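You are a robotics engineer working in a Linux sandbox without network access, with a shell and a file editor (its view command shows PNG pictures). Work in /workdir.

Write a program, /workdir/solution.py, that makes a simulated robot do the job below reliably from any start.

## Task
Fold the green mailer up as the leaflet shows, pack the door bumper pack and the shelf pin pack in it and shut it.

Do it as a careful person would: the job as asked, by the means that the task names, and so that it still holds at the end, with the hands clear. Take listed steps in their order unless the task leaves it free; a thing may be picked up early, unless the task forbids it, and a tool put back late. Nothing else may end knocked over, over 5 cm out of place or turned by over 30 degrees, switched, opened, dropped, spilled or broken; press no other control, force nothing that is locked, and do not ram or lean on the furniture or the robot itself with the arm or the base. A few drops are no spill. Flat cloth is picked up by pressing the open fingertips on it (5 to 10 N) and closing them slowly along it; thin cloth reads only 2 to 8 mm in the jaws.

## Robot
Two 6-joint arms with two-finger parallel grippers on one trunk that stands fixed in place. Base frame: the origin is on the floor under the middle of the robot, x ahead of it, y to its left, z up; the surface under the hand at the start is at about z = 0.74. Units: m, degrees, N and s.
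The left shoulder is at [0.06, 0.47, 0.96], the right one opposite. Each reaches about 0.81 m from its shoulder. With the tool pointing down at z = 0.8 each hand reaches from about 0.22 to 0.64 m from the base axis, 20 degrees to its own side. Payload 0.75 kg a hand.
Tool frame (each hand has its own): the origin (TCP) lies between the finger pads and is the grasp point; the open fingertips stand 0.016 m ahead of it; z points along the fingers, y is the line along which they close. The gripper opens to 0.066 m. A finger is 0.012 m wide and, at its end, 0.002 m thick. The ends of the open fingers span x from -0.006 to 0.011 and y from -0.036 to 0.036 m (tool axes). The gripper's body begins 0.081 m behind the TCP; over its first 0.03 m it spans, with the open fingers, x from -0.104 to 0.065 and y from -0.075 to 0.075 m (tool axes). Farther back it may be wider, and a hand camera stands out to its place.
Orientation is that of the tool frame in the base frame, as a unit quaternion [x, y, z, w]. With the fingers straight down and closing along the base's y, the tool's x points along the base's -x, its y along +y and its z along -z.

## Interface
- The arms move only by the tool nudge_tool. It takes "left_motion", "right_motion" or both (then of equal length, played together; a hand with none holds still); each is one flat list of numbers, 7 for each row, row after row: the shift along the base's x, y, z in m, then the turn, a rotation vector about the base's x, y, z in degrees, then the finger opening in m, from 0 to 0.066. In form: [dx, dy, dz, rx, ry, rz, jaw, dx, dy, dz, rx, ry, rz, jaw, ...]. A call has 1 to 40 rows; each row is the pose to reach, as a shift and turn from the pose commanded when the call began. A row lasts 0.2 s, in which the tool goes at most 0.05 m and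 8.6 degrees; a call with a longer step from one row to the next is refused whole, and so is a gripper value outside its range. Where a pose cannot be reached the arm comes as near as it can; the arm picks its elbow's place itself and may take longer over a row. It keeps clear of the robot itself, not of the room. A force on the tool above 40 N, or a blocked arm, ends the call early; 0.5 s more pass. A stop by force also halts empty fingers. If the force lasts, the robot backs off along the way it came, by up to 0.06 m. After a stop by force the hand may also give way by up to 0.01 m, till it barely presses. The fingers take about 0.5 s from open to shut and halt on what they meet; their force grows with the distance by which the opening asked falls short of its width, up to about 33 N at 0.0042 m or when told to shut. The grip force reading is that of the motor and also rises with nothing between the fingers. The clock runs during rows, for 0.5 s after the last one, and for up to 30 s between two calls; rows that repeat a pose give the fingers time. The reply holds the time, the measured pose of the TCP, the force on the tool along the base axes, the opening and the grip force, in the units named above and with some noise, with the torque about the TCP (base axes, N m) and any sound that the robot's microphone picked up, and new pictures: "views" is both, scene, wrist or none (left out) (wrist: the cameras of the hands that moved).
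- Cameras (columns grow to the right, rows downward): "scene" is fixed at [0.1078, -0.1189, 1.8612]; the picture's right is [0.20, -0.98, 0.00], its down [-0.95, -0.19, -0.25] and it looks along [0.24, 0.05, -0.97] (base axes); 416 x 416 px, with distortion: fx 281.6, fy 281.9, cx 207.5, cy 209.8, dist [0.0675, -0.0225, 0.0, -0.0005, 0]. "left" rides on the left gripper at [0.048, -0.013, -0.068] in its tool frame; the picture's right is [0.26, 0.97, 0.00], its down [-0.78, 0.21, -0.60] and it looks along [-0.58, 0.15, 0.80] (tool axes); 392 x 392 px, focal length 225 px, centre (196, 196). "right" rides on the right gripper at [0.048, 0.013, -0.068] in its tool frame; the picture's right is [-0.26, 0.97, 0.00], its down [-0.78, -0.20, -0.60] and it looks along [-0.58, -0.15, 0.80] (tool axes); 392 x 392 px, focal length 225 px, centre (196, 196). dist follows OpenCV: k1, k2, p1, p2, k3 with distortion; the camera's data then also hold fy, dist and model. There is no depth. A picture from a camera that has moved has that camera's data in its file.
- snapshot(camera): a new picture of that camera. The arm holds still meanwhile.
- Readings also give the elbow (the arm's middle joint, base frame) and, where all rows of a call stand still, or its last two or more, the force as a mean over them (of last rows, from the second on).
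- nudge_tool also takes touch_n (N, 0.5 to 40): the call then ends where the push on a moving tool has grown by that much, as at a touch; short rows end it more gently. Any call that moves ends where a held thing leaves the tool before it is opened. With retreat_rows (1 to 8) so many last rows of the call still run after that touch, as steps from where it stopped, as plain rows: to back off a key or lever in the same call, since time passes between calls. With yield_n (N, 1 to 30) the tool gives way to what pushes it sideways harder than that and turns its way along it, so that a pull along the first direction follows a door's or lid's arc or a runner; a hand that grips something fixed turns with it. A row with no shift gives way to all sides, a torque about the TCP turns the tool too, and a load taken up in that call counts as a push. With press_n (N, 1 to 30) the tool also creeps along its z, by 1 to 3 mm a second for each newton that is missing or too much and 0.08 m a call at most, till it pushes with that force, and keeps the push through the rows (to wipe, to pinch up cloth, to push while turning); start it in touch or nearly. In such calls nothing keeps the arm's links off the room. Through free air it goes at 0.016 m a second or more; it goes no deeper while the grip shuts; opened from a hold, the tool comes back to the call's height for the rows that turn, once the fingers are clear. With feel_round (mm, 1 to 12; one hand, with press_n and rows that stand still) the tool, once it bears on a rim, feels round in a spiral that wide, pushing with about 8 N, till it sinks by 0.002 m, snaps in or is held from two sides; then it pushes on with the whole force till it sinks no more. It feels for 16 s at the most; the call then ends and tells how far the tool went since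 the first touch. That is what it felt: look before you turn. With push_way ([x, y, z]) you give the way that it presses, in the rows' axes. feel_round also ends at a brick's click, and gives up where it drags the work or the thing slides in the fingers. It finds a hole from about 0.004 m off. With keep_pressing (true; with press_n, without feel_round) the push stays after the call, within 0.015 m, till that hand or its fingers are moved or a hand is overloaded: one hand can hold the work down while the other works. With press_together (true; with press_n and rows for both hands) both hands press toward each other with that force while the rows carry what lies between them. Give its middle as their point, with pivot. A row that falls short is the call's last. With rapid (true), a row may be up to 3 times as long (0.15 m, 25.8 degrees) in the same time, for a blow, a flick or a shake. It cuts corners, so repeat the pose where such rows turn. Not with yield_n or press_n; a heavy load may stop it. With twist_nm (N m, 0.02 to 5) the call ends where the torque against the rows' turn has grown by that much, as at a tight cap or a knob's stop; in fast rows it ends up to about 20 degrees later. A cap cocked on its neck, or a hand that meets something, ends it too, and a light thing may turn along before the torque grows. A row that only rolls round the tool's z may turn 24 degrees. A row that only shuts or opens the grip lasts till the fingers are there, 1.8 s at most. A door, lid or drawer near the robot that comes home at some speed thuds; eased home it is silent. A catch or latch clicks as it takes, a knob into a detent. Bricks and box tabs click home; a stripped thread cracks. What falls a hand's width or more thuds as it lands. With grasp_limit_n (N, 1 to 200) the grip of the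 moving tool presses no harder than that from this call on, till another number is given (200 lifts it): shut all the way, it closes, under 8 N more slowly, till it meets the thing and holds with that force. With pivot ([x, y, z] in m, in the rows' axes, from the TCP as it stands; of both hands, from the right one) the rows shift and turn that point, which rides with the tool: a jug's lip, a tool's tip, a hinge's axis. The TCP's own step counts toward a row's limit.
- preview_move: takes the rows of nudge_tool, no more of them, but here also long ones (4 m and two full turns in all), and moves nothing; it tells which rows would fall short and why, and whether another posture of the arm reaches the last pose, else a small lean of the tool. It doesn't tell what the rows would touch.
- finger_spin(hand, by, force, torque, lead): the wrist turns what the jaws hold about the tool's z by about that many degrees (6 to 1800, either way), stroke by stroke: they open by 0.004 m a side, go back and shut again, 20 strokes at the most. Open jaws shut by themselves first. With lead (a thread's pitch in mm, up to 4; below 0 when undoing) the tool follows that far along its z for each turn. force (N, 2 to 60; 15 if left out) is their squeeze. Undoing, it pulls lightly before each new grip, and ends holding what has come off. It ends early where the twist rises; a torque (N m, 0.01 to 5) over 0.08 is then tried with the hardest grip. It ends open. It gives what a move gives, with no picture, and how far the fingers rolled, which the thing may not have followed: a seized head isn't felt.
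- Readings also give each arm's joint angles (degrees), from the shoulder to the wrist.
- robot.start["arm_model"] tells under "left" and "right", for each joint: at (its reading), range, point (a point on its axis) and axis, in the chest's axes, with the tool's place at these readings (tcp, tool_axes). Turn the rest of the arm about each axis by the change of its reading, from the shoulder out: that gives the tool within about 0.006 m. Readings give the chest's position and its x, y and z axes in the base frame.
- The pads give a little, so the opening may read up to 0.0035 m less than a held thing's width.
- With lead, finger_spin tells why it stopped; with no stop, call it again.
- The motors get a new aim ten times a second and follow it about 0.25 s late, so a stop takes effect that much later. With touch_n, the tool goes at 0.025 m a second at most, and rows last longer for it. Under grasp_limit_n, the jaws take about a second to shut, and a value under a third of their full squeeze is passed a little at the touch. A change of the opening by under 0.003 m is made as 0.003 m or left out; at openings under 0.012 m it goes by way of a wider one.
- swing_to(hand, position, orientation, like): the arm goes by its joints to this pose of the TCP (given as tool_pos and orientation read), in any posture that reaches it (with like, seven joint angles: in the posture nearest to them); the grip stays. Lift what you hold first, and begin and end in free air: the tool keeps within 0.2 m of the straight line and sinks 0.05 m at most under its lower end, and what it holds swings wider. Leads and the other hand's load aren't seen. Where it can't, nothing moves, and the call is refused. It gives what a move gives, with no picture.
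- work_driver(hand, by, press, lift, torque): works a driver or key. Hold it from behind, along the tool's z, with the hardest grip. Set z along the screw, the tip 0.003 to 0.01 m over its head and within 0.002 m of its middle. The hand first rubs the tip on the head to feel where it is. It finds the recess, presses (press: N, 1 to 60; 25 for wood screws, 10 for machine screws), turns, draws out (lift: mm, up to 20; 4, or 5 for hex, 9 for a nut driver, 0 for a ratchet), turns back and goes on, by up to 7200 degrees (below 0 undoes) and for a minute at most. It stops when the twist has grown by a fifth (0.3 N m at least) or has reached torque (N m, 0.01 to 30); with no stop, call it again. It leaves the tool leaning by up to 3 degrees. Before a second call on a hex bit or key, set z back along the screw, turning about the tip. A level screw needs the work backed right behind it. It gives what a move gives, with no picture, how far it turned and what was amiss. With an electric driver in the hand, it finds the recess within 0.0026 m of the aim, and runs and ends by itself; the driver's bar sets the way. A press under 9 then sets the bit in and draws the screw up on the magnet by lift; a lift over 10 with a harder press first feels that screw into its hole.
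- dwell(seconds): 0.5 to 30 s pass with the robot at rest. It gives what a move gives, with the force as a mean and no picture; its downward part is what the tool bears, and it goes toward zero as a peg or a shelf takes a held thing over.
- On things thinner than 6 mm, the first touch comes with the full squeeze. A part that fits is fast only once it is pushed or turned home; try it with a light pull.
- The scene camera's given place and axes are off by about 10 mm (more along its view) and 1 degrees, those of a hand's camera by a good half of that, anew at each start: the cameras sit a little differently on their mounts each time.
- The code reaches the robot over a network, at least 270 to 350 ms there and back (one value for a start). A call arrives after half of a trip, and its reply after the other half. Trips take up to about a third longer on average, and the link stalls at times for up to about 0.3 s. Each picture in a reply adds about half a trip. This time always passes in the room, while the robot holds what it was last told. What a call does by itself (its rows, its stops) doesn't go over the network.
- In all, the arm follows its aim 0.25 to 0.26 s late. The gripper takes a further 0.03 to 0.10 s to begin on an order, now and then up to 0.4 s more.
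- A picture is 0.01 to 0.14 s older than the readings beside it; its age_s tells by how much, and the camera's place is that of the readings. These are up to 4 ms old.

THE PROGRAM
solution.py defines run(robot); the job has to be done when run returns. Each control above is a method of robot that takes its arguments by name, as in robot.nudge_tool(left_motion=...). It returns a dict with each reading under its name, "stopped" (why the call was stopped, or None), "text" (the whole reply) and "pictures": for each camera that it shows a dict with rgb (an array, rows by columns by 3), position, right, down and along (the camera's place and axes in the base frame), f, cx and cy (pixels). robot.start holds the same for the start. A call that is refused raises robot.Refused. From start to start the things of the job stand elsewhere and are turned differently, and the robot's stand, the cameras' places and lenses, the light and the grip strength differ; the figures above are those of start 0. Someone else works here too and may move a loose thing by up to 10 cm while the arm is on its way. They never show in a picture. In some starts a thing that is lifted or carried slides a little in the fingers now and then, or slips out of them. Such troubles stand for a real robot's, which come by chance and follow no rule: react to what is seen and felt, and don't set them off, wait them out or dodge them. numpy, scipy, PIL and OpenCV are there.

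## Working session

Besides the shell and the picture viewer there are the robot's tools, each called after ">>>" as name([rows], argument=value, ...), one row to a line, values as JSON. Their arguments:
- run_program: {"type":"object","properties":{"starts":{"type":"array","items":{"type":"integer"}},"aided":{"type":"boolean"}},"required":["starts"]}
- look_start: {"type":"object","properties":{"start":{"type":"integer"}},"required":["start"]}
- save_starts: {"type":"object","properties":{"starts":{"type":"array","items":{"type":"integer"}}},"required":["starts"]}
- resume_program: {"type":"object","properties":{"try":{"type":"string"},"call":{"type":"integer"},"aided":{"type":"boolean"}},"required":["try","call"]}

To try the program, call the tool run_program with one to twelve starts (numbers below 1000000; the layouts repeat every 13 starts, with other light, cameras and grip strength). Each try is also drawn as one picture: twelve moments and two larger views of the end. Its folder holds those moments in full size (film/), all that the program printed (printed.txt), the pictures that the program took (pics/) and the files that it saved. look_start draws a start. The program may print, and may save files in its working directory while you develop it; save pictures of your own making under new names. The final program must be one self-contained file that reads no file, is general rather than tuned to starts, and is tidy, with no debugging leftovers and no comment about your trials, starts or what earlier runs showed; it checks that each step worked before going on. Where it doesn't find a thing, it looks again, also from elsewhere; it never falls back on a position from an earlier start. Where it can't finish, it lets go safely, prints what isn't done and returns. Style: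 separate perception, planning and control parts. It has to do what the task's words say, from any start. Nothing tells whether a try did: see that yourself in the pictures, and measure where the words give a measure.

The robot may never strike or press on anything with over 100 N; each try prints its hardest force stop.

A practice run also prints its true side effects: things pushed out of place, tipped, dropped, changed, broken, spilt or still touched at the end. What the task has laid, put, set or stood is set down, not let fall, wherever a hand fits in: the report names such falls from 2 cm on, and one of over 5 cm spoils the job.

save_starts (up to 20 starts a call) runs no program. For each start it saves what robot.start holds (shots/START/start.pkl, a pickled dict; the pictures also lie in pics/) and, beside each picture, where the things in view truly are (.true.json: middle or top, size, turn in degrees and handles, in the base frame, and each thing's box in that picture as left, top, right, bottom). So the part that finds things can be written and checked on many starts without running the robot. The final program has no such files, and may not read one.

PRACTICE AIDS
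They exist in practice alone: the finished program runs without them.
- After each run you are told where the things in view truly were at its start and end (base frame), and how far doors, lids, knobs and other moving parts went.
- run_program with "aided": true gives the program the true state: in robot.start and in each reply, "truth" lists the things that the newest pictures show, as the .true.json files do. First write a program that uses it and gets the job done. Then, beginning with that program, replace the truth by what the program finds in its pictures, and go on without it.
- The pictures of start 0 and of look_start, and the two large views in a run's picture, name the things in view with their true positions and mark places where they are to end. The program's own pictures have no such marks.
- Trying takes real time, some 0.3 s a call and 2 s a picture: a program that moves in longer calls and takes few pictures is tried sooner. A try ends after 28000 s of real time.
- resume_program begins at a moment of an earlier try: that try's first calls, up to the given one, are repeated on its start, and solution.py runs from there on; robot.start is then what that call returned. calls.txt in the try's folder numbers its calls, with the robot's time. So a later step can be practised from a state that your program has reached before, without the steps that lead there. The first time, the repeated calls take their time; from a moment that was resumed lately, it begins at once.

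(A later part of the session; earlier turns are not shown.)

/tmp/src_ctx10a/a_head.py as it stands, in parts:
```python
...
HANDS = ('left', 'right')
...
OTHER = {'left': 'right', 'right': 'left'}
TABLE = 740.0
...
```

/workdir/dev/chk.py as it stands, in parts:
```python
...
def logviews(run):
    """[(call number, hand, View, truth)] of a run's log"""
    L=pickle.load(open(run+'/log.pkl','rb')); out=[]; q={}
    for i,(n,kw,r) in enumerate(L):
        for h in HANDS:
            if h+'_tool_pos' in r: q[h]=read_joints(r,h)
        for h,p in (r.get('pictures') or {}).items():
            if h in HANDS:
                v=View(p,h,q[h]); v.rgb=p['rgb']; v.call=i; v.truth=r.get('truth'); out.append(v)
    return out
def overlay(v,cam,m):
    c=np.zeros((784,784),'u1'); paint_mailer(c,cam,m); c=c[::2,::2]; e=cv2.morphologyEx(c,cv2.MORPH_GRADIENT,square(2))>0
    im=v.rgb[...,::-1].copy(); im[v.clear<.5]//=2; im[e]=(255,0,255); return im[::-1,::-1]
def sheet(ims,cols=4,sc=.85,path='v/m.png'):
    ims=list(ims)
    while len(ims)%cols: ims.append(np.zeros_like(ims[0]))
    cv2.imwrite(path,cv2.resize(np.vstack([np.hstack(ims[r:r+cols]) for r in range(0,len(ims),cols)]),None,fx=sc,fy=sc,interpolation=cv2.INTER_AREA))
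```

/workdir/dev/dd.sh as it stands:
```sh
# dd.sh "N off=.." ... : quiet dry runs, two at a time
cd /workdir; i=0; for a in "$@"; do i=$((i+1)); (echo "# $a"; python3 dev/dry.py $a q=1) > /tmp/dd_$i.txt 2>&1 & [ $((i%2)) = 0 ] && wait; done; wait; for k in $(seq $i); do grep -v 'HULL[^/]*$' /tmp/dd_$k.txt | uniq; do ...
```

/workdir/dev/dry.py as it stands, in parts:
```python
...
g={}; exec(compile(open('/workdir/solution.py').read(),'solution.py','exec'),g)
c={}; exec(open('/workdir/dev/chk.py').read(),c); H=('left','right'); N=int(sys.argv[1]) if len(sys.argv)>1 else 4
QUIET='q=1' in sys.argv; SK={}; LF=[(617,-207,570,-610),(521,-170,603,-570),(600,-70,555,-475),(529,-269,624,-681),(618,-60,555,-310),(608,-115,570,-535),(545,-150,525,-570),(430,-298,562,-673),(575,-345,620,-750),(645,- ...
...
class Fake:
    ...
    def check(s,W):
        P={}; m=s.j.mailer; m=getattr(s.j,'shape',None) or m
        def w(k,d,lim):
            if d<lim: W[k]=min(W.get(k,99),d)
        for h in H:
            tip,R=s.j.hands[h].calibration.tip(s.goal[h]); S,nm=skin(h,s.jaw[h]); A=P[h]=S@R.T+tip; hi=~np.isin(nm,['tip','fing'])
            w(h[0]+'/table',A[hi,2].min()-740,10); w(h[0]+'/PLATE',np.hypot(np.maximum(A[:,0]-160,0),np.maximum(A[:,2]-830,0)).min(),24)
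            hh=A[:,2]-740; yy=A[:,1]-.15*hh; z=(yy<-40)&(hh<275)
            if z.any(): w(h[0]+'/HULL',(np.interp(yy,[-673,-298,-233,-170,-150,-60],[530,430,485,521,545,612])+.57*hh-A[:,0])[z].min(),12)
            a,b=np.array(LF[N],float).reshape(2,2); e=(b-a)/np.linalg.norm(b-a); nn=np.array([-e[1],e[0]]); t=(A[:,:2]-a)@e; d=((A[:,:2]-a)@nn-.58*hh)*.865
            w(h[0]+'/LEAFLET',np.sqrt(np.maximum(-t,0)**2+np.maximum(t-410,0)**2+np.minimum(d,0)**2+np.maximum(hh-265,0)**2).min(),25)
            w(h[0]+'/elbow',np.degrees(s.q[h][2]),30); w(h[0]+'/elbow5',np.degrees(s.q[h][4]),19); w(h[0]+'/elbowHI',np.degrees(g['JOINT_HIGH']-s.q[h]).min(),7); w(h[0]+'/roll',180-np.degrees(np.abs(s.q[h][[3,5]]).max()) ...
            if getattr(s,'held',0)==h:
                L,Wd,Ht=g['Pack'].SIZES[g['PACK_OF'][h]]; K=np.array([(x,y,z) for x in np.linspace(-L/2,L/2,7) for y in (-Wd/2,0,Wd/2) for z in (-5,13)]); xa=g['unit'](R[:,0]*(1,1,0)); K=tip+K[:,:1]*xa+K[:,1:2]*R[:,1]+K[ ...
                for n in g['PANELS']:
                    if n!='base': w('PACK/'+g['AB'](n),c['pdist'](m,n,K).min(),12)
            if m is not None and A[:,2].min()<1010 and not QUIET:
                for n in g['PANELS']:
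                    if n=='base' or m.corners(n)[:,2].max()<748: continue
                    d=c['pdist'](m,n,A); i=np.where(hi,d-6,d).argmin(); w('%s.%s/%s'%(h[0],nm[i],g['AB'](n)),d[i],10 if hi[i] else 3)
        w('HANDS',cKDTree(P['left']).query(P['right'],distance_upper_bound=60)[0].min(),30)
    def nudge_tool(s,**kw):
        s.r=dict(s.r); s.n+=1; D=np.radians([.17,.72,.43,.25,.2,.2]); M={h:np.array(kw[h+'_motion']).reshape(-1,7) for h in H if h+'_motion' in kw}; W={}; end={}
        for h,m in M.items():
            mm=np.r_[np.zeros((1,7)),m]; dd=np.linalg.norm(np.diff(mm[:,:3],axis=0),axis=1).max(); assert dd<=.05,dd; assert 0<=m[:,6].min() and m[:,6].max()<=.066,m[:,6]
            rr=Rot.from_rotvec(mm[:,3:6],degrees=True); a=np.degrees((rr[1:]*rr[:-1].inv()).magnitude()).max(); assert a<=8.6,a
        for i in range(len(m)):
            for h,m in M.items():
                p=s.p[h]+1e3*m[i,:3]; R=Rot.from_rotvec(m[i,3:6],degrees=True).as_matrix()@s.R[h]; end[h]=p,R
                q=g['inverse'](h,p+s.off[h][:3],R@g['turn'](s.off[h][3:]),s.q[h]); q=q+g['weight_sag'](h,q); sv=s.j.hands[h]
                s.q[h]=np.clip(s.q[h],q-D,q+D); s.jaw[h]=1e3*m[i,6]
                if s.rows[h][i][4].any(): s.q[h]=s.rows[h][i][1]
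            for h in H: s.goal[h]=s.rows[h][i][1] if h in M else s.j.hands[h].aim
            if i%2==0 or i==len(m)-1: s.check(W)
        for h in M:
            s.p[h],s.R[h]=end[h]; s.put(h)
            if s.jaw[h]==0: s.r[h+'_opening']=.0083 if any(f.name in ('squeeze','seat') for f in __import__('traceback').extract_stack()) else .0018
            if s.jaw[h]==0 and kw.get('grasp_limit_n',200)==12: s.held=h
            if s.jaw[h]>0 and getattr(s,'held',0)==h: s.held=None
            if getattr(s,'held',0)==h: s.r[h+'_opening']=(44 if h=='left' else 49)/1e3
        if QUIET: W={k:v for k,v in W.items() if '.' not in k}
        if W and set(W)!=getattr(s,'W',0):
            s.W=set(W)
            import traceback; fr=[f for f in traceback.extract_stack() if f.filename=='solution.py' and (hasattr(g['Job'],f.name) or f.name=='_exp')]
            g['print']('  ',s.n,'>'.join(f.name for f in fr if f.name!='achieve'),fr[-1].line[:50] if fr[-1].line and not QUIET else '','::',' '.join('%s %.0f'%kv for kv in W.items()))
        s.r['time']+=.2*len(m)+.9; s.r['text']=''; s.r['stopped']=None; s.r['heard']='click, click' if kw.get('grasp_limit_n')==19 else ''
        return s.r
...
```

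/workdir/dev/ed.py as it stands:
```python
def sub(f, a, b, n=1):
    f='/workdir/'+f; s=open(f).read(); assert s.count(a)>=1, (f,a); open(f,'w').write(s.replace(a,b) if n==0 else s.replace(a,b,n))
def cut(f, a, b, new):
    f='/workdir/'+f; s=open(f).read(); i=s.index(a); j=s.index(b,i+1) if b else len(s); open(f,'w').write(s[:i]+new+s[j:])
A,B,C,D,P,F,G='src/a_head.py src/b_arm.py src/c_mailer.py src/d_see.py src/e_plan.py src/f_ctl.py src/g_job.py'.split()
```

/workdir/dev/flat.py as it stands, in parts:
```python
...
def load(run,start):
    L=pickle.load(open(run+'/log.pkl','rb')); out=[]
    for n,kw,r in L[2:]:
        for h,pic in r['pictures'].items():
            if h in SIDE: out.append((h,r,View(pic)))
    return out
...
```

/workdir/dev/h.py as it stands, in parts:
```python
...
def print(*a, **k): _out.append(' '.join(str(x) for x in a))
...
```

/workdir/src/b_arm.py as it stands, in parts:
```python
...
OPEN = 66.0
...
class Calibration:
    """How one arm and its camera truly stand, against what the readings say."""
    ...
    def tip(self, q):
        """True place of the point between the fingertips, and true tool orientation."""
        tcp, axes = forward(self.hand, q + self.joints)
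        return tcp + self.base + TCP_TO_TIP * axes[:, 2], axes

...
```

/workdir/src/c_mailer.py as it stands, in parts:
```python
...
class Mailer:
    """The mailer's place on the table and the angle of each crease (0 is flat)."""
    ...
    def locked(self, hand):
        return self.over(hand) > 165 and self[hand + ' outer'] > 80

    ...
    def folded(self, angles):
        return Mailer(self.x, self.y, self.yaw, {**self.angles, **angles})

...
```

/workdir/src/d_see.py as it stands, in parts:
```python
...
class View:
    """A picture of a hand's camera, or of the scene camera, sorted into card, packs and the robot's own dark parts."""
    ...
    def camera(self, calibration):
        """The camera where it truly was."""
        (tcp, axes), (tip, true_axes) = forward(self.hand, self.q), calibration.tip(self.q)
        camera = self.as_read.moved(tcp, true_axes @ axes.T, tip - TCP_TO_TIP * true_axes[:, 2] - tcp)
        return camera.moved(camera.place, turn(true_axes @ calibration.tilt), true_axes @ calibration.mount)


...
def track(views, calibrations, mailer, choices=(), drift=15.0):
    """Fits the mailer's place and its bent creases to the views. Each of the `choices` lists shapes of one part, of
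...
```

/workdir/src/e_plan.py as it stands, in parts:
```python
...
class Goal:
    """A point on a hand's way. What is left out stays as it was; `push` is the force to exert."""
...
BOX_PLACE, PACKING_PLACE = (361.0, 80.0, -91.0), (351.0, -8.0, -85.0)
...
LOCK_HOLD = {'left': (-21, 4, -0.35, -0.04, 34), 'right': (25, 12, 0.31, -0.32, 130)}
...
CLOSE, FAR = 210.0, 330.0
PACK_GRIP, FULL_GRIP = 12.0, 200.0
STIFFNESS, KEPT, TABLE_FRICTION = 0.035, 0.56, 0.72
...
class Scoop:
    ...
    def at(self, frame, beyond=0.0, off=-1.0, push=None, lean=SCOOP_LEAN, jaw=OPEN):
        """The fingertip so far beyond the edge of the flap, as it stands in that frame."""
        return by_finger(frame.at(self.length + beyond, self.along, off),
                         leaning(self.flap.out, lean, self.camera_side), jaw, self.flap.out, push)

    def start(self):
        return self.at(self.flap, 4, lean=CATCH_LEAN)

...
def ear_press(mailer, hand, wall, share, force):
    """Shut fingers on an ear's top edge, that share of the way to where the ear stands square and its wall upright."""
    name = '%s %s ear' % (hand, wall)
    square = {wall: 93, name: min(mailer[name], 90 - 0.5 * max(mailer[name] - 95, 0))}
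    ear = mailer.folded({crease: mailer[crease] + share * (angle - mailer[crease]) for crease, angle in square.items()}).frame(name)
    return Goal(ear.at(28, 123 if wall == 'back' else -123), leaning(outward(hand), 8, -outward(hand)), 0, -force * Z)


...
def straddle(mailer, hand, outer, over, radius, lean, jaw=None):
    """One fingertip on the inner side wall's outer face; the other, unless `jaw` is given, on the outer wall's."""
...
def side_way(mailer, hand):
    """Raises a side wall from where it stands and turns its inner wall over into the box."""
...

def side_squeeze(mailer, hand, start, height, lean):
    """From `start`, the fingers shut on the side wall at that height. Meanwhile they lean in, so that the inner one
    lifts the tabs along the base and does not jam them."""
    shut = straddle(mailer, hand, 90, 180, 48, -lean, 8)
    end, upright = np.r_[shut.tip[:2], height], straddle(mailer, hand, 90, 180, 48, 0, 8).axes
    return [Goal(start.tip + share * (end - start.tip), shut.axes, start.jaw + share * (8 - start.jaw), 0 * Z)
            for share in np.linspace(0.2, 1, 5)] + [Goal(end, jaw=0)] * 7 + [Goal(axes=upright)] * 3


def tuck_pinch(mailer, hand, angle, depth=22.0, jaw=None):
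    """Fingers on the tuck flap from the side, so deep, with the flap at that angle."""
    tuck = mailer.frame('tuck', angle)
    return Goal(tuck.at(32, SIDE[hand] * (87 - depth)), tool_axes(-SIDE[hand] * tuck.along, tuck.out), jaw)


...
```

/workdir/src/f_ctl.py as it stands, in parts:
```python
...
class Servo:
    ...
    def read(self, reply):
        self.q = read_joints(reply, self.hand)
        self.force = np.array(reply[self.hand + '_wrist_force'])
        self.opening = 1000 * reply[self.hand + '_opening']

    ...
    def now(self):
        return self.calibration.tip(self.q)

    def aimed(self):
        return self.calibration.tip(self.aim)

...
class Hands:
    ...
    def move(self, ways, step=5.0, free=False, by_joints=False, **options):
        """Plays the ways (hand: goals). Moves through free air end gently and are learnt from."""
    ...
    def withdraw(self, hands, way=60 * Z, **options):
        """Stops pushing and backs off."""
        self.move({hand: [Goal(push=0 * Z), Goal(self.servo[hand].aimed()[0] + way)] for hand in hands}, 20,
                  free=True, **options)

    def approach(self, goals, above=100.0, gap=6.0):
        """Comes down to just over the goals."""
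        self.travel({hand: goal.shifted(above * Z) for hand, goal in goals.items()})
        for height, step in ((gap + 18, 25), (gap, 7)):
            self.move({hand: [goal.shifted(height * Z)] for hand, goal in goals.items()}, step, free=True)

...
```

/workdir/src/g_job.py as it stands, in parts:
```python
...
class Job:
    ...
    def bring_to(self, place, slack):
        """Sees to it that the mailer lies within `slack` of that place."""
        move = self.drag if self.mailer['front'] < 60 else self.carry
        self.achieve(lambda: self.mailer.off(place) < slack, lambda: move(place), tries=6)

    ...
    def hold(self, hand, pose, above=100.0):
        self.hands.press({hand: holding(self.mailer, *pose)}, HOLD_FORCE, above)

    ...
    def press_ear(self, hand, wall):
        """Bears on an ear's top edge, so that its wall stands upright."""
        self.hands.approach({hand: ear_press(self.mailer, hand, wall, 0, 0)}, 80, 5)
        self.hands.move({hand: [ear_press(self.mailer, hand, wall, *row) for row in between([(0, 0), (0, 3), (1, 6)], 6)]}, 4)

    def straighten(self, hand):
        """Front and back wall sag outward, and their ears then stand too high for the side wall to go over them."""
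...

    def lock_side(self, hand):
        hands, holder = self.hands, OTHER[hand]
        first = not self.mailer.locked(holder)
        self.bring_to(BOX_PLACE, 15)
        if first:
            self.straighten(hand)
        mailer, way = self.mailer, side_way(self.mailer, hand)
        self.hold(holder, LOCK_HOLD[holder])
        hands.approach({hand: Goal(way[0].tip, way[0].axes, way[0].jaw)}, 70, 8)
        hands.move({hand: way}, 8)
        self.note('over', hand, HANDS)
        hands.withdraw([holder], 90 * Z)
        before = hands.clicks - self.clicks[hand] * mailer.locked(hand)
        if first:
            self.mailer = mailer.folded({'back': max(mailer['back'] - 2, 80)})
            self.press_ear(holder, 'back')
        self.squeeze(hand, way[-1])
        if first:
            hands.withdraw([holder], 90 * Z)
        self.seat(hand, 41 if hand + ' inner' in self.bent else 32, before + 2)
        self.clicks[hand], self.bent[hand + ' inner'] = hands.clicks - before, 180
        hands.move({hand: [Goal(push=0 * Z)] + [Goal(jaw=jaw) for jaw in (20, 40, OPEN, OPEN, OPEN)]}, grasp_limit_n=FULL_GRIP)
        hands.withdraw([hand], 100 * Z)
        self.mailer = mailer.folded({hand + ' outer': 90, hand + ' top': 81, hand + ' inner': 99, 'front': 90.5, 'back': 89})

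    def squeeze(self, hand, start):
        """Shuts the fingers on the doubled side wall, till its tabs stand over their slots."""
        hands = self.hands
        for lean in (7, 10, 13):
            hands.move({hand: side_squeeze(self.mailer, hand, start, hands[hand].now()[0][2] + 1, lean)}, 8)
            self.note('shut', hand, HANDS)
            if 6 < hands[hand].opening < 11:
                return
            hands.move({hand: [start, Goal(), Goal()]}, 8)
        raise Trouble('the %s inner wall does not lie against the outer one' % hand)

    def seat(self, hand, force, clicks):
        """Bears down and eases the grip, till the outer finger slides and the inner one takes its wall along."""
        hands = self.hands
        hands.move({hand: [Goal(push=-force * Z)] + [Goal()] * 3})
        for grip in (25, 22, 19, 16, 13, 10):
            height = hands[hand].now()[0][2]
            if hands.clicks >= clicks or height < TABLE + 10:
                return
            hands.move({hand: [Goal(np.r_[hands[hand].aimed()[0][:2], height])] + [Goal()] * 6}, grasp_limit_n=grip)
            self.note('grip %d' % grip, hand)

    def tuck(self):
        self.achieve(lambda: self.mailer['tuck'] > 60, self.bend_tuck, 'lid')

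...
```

>>> resume_program(try="054_start27", call=290, aided=true)

```text
start 27: the program ran to its end; ended at 938 s after 21 calls; force stops 0; side effects: spares left back ear is still touched; spares right side is still touched; spares right inner is still touched; picture: runs/059_start27/film.png
truly, at the start (base frame, m): green mailer middle [0.271, 0.039, 0.741], turned -101.0 degrees; door bumper pack middle [0.37, -0.211, 0.749], turned 131.0 degrees; green mailer inside top [0.275, 0.039, 0.743], turned -101.0 degrees; shelf pin pack middle [0.575, 0.235, 0.749], turned -8.0 degrees; green mailer right outer wall middle [0.245, -0.093, 0.741], turned to 0.0 degrees (shut 90.0, open 0.0); green mailer left outer wall middle [0.296, 0.172, 0.741], turned to 0.0 degrees (shut 90.0, open 0.0); green mailer left back ear middle [0.388, 0.148, 0.741], turned to 0.0 degrees (shut 90.0, open 0.0); green mailer left wall top middle [0.303, 0.206, 0.741], turned to 0.0 degrees (shut 90.0, open 0.0); green mailer right wall top middle [0.239, -0.128, 0.741], turned to 0.0 degrees (shut 90.0, open 0.0); green mailer right back ear middle [0.339, -0.105, 0.741], turned to 0.0 degrees (shut 90.0, open 0.0); green mailer left inner wall middle [0.309, 0.24, 0.741], turned to 0.0 degrees (shut 90.0, open 0.0); green mailer right inner wall middle [0.232, -0.161, 0.741], turned to 0.0 degrees (shut 90.0, open 0.0); green mailer right front ear middle [0.154, -0.069, 0.741], turned to -0.0 degrees (shut 90.0, open 0.0); green mailer back wall middle [0.365, 0.021, 0.741], turned to -0.0 degrees (shut 90.0, open 0.0); green mailer left front ear middle [0.203, 0.183, 0.741], turned to -0.0 degrees (shut 90.0, open 0.0); green mailer left lid wing middle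 [0.48, 0.117, 0.741], turned to 0.0 degrees (shut 90.0, open 0.0)
truly, at the end (base frame, m): green mailer middle [0.366, 0.079, 0.741], turned -90.0 degrees; door bumper pack middle [0.362, -0.379, 0.749], turned 180.0 degrees; shelf pin pack middle [0.345, 0.446, 0.749], turned 180.0 degrees; green mailer right outer wall middle [0.365, -0.024, 0.773], turned to 90.3 degrees (shut 90.0, open 0.0); green mailer right inner wall middle [0.365, -0.017, 0.775], turned to 100.2 degrees (shut 90.0, open 0.0); green mailer right front ear middle [0.331, -0.021, 0.771], turned to 89.8 degrees (shut 90.0, open 0.0); green mailer right wall top middle [0.365, -0.02, 0.805], turned to 80.2 degrees (shut 90.0, open 0.0); green mailer left back ear middle [0.401, 0.18, 0.771], turned to 87.9 degrees (shut 90.0, open 0.0); green mailer left wall top middle [0.366, 0.228, 0.79], turned to 5.4 degrees (shut 90.0, open 0.0); green mailer left outer wall middle [0.366, 0.204, 0.765], turned to 46.7 degrees (shut 90.0, open 0.0); green mailer left inner wall middle [0.366, 0.246, 0.819], turned to 5.6 degrees (shut 90.0, open 0.0); green mailer left lid wing middle [0.461, 0.194, 0.859], turned to 7.0 degrees (shut 90.0, open 0.0); green mailer left front ear middle [0.331, 0.18, 0.771], turned to 88.4 degrees (shut 90.0, open 0.0); green mailer back wall middle [0.429, 0.079, 0.773], turned to 91.2 degrees (shut 90.0, open 0.0); green mailer front wall middle [0.302, 0.079, 0.773], turned to 91.2 degrees (shut 90.0, open 0.0); green mailer lid middle [0.463, 0.079, 0.857], turned to -34.5 degrees (shut 90.0, open 0.0)
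truly, parts that move: green mailer right outer wall turns from 90 (shut) to 0 (open) degrees: 0 at the start, 0 to 90.4 on the way, 90.3 at the end; green mailer left outer wall turns from 90 (shut) to 0 (open) degrees: 0 at the start, 0 to 46.7 on the way, 46.7 at the end; green mailer left back ear turns from 90 (shut) to 0 (open) degrees: 0 at the start, 0 to 88 on the way, 87.9 at the end; green mailer left wall top turns from 90 (shut) to 0 (open) degrees: 0 at the start, 0 to 5.4 on the way, 5.4 at the end; green mailer right wall top turns from 90 (shut) to 0 (open) degrees: 0 at the start, 0 to 80.2 on the way, 80.2 at the end; green mailer right back ear turns from 90 (shut) to 0 (open) degrees: 0 at the start, 0 to 0 on the way, 0 at the end; green mailer left inner wall turns from 90 (shut) to 0 (open) degrees: 0 at the start, 0 to 5.6 on the way, 5.6 at the end; green mailer right inner wall turns from 90 (shut) to 0 (open) degrees: 0 at the start, 0 to 119 on the way, 100.2 at the end
```

```bash
cd /workdir; cat runs/059_start27/out.txt | cut -c1-200
```

```text
== step 7 x call 290 t 911
293 push [90.3, 63.9, 115.9] tilt 0 tip [99.1 -0.2 22.3] F [ 0.6 -0.7 29.4] op 8.3 grip 21.1 
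296 lean -5 [90.0, 68.9, 111.2] tilt 0 tip [98.9 -0.  20.1] F [-3.5  2.7 27.9] op 8.8 grip 23.4 
299 lean 5 [90.0, 69.9, 110.2] tilt 0 tip [99.6 -0.2 18.6] F [ 1.9 -0.9 30.5] op 8.8 grip 23.0 
302 lean -5 [90.0, 70.4, 109.7] tilt 0 tip [98.9  0.  16.3] F [-1.7  2.7 33.3] op 8.8 grip 23.1 
305 lean 5 [90.3, 74.0, 106.2] tilt 0 tip [99.4 -0.1 14.3] F [ 4.2 -2.6 30.1] op 8.8 grip 22.5 
308 lean -5 [89.8, 78.3, 102.0] tilt 0 tip [99.   0.1 12.4] F [-2.5  2.6 31.7] op 8.8 grip 22.3 
   sound 309 03, 0.0001, 1.0]] heard: click, click
311 lean 5 [90.3, 80.2, 100.2] tilt 0 tip [99.5 -0.1 11.1] F [ 1.6 -1.1 27.2] op 8.8 grip 22.4 click, click
== end call 311 t 937
```

```bash
cd /workdir
python3 - <<'E'
exec(open('/workdir/dev/ed.py').read())
cut(G,"    def lock_side(self, hand):","    def squeeze(self",'''    def lock_side(self, hand):
        hands, holder = self.hands, OTHER[hand]
        self.bring_to(BOX_PLACE, 15)
        if not self.mailer.locked(holder):
            self.straighten(hand)
        mailer, way = self.mailer, side_way(self.mailer, hand)
        self.hold(holder, LOCK_HOLD[holder])
        hands.approach({hand: Goal(way[0].tip, way[0].axes, way[0].jaw)}, 70, 8)
        hands.move({hand: way}, 8)
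        self.note('over', hand, HANDS)
        hands.withdraw([holder], 90 * Z)
        before = hands.clicks - self.clicks[hand] * mailer.locked(hand)
        if not mailer.locked(holder):
            self.mailer = mailer.folded({'back': max(mailer['back'] - 2, 80)})
        self.press_ear(holder, 'back')
        self.squeeze(hand, way[-1])
        self.seat(hand, before + 2)
        self.clicks[hand] = hands.clicks - before
        hands.move({hand: [Goal(axes=wall_grip(mailer, hand, 0).axes, push=0 * Z)]
                    + [Goal(jaw=jaw) for jaw in (20, 40, OPEN, OPEN, OPEN)]}, grasp_limit_n=FULL_GRIP)
        hands.withdraw(HANDS, 100 * Z)
        self.mailer = mailer.folded({hand + ' outer': 90, hand + ' top': 81, hand + ' inner': 99, 'front': 90.5, 'back': 89})

''')
cut(G,"    def seat(self","    def tuck(self",'''    def seat(self, hand, clicks):
        """Bears down and rocks the wall, so that the inner finger works the tabs into their slots."""
        hands = self.hands
        hands.move({hand: [Goal(push=-SEAT_FORCE * Z)] + [Goal()] * 3}, grasp_limit_n=SEAT_GRIP)
        for lean in (-5, 5) * 6:
            spot = np.r_[hands[hand].aimed()[0][:2], hands[hand].now()[0][2]]
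            if hands.clicks >= clicks or spot[2] < TABLE + 7:
                return
            hands.move({hand: [Goal(spot, wall_grip(self.mailer, hand, share * lean).axes) for share in np.linspace(-0.8, 1, 8)]
                        + [Goal()] * 2})
            self.note('rock %d' % lean, hand)

''')
sub(P,"PACK_GRIP, FULL_GRIP = 12.0, 200.0","PACK_GRIP, SEAT_GRIP, FULL_GRIP, SEAT_FORCE = 12.0, 22.0, 200.0, 33.0")
cut(P,"def side_squeeze","def tuck_pinch",'''def wall_grip(mailer, hand, lean):
    """Fingers on both faces of the doubled side wall, leaning in over the box by that angle."""
    return straddle(mailer, hand, 90, 180, 48, -lean, 8)


def side_squeeze(mailer, hand, start, height, lean):
    """From `start`, the fingers shut on the side wall at that height. Meanwhile they lean in, so that the inner one
    lifts the tabs along the base and does not jam them."""
    shut, upright = wall_grip(mailer, hand, lean), wall_grip(mailer, hand, 0).axes
    end = np.r_[shut.tip[:2], height]
    return [Goal(start.tip + share * (end - start.tip), shut.axes, start.jaw + share * (8 - start.jaw), 0 * Z)
            for share in np.linspace(0.2, 1, 5)] + [Goal(end, jaw=0)] * 7 + [Goal(axes=upright)] * 3


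''')
sub(P,'''    """Shut fingers on an ear's top edge, that share of the way to where the ear stands square and its wall upright."""''','''    """Shut fingers on an ear's top edge, or on the side wall over it, that share of the way to where the ear stands
    square and its wall upright."""''')
sub(P,"    return Goal(ear.at(28, 123 if wall == 'back' else -123), leaning","    height = 128.5 if mailer.locked(hand) else 123\n    return Goal(ear.at(28, height if wall == 'back' else -height), leaning")
sub('dev/dry.py',"if kw.get('grasp_limit_n')==19 else","if any(f.name=='seat' for f in __import__('traceback').extract_stack()) and 'grasp_limit_n' not in kw else")
E
cat > /tmp/g1.py <<'E'
exec(open('/workdir/dev/chk.py').read())
import re
TN = lambda n: n + ' wall' if n.split()[-1] in ('front', 'back', 'outer', 'inner') else n.replace('tuck', 'tuck flap').replace('top', 'wall top').replace('wing', 'lid wing')
ims=[]
for s in (21,22,23,24,33):
    run=glob.glob('/workdir/runs/054_start%d*'%s)[0]; L=pickle.load(open(run+'/log.pkl','rb')); CK=pickle.load(open(run+'/ck.pkl','rb'))
    ns=[int(l.split()[0]) for l in open(run+'/out.txt') if re.match(r'\d+ lid @',l)][:3]
    for n,(lid,tuck) in zip(ns,((35,100),(54,118),(70,118))):
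        c=pickle.loads(CK['c%d'%n]); cal={h:Calibration(h,c['S'][h]['calibration']) for h in HANDS}; r=next(r for _,_,r,i in L if i==n)
        v=View(r['pictures']['right'],'right',c['S']['right']['q']); v.clear*=CK['fingers']['right']; v.rgb=r['pictures']['right']['rgb']
        T={t['name'].replace('green mailer ',''):t for t in r['truth']}
        m=Mailer(*c['m']).folded({'lid':lid,'tuck':tuck}); t0=time.time()
        f,mf=track([v],cal,m,[[{'lid':lid+a,'tuck':b} for a in (-8,0,8) for b in range(70,131,10)]],5)
        print(s,n,'true',T['lid']['now'],T['tuck flap']['now'],'seen %.1f %.1f'%(f['lid'],f['tuck']),'mf %.2f'%mf,'shift',f.place-m.place,'%.1fs'%(time.time()-t0))
        if s in (21,24): ims.append(overlay(v,v.camera(cal['right']),f))
sheet(ims,3,.9)
E
python3 /tmp/g1.py
```

```text
21 471 true 38.0 101.3 seen 41.1 100.2 mf 0.04 shift [-1.4  0.9 -0. ] 0.4s
21 474 true 55.5 104.2 seen 57.7 112.1 mf 0.06 shift [ 4.9  0.7 -0.9] 0.4s
21 476 true 69.7 92.6 seen 72.2 98.4 mf 0.06 shift [ 9.4 -0.7 -2.2] 0.4s
22 522 true 35.9 106.8 seen 39.0 105.5 mf 0.04 shift [-1.2  2.1 -0.2] 0.4s
22 525 true 54.0 108.9 seen 57.5 131.1 mf 0.08 shift [ 6.5  1.5 -1.3] 0.4s
22 527 true 62.5 103.7 seen 65.3 141.6 mf 0.07 shift [ 8.9 -0.1 -1.5] 0.4s
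23 501 true 38.1 102.4 seen 41.4 101.4 mf 0.05 shift [-0.3  2.  -0.1] 0.4s
23 503 true 58.6 111.2 seen 61.9 108.8 mf 0.07 shift [ 2.4  1.7 -0.8] 0.4s
23 505 true 74.5 101.4 seen 77.2 100.3 mf 0.07 shift [ 4.7  3.1 -1.8] 0.4s
24 495 true 36.9 109.6 seen 40.5 109.1 mf 0.06 shift [-3.   1.1 -0.1] 0.4s
24 497 true 59.5 114.9 seen 62.5 112.3 mf 0.06 shift [-1.   2.5 -1.5] 0.4s
24 499 true 75.1 105.9 seen 77.8 98.7 mf 0.07 shift [ 1.7  2.8 -2.2] 0.4s
33 484 true 37.9 103.1 seen 41.3 102.6 mf 0.05 shift [-2.   0.5  0.3] 0.4s
33 486 true 58.9 112.7 seen 62.0 110.2 mf 0.06 shift [ 0.4  0.8 -0.9] 0.4s
33 488 true 75.4 105.3 seen 78.2 98.6 mf 0.07 shift [ 1.9  1.8 -1.4] 0.4s
```

View /workdir/v/m.png

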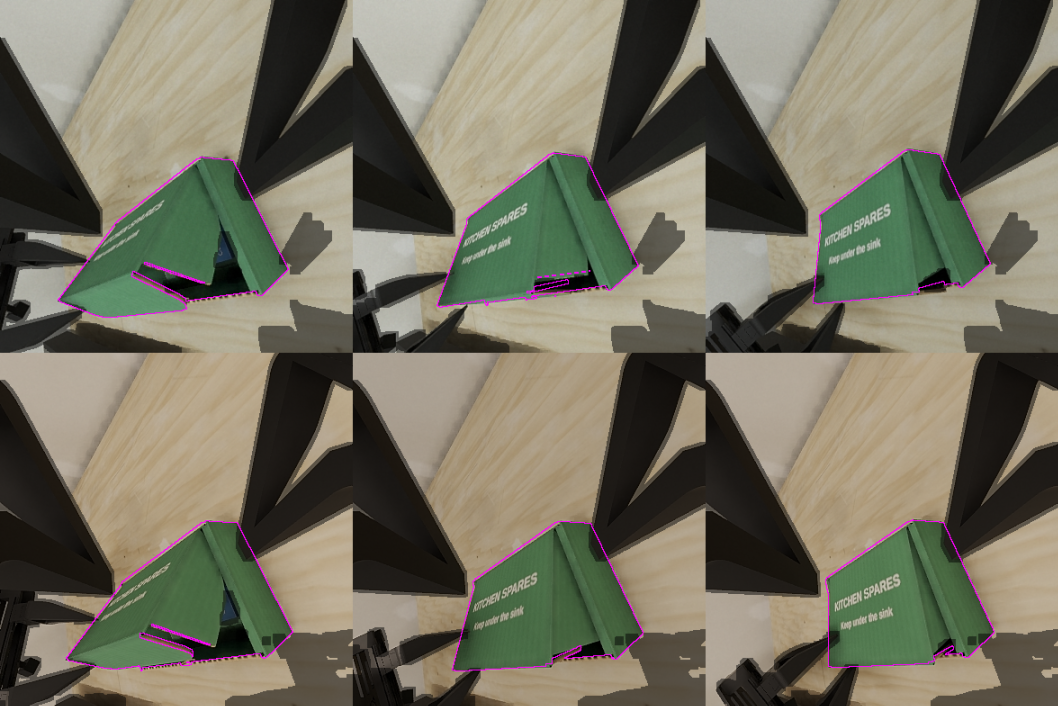

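```bash
cd /workdir && wc -l src/*.py
```

```text
   71 src/a_head.py
  102 src/b_arm.py
  161 src/c_mailer.py
  312 src/d_see.py
  338 src/e_plan.py
  232 src/f_ctl.py
  504 src/g_job.py
   12 src/h_run.py
 1732 total
```

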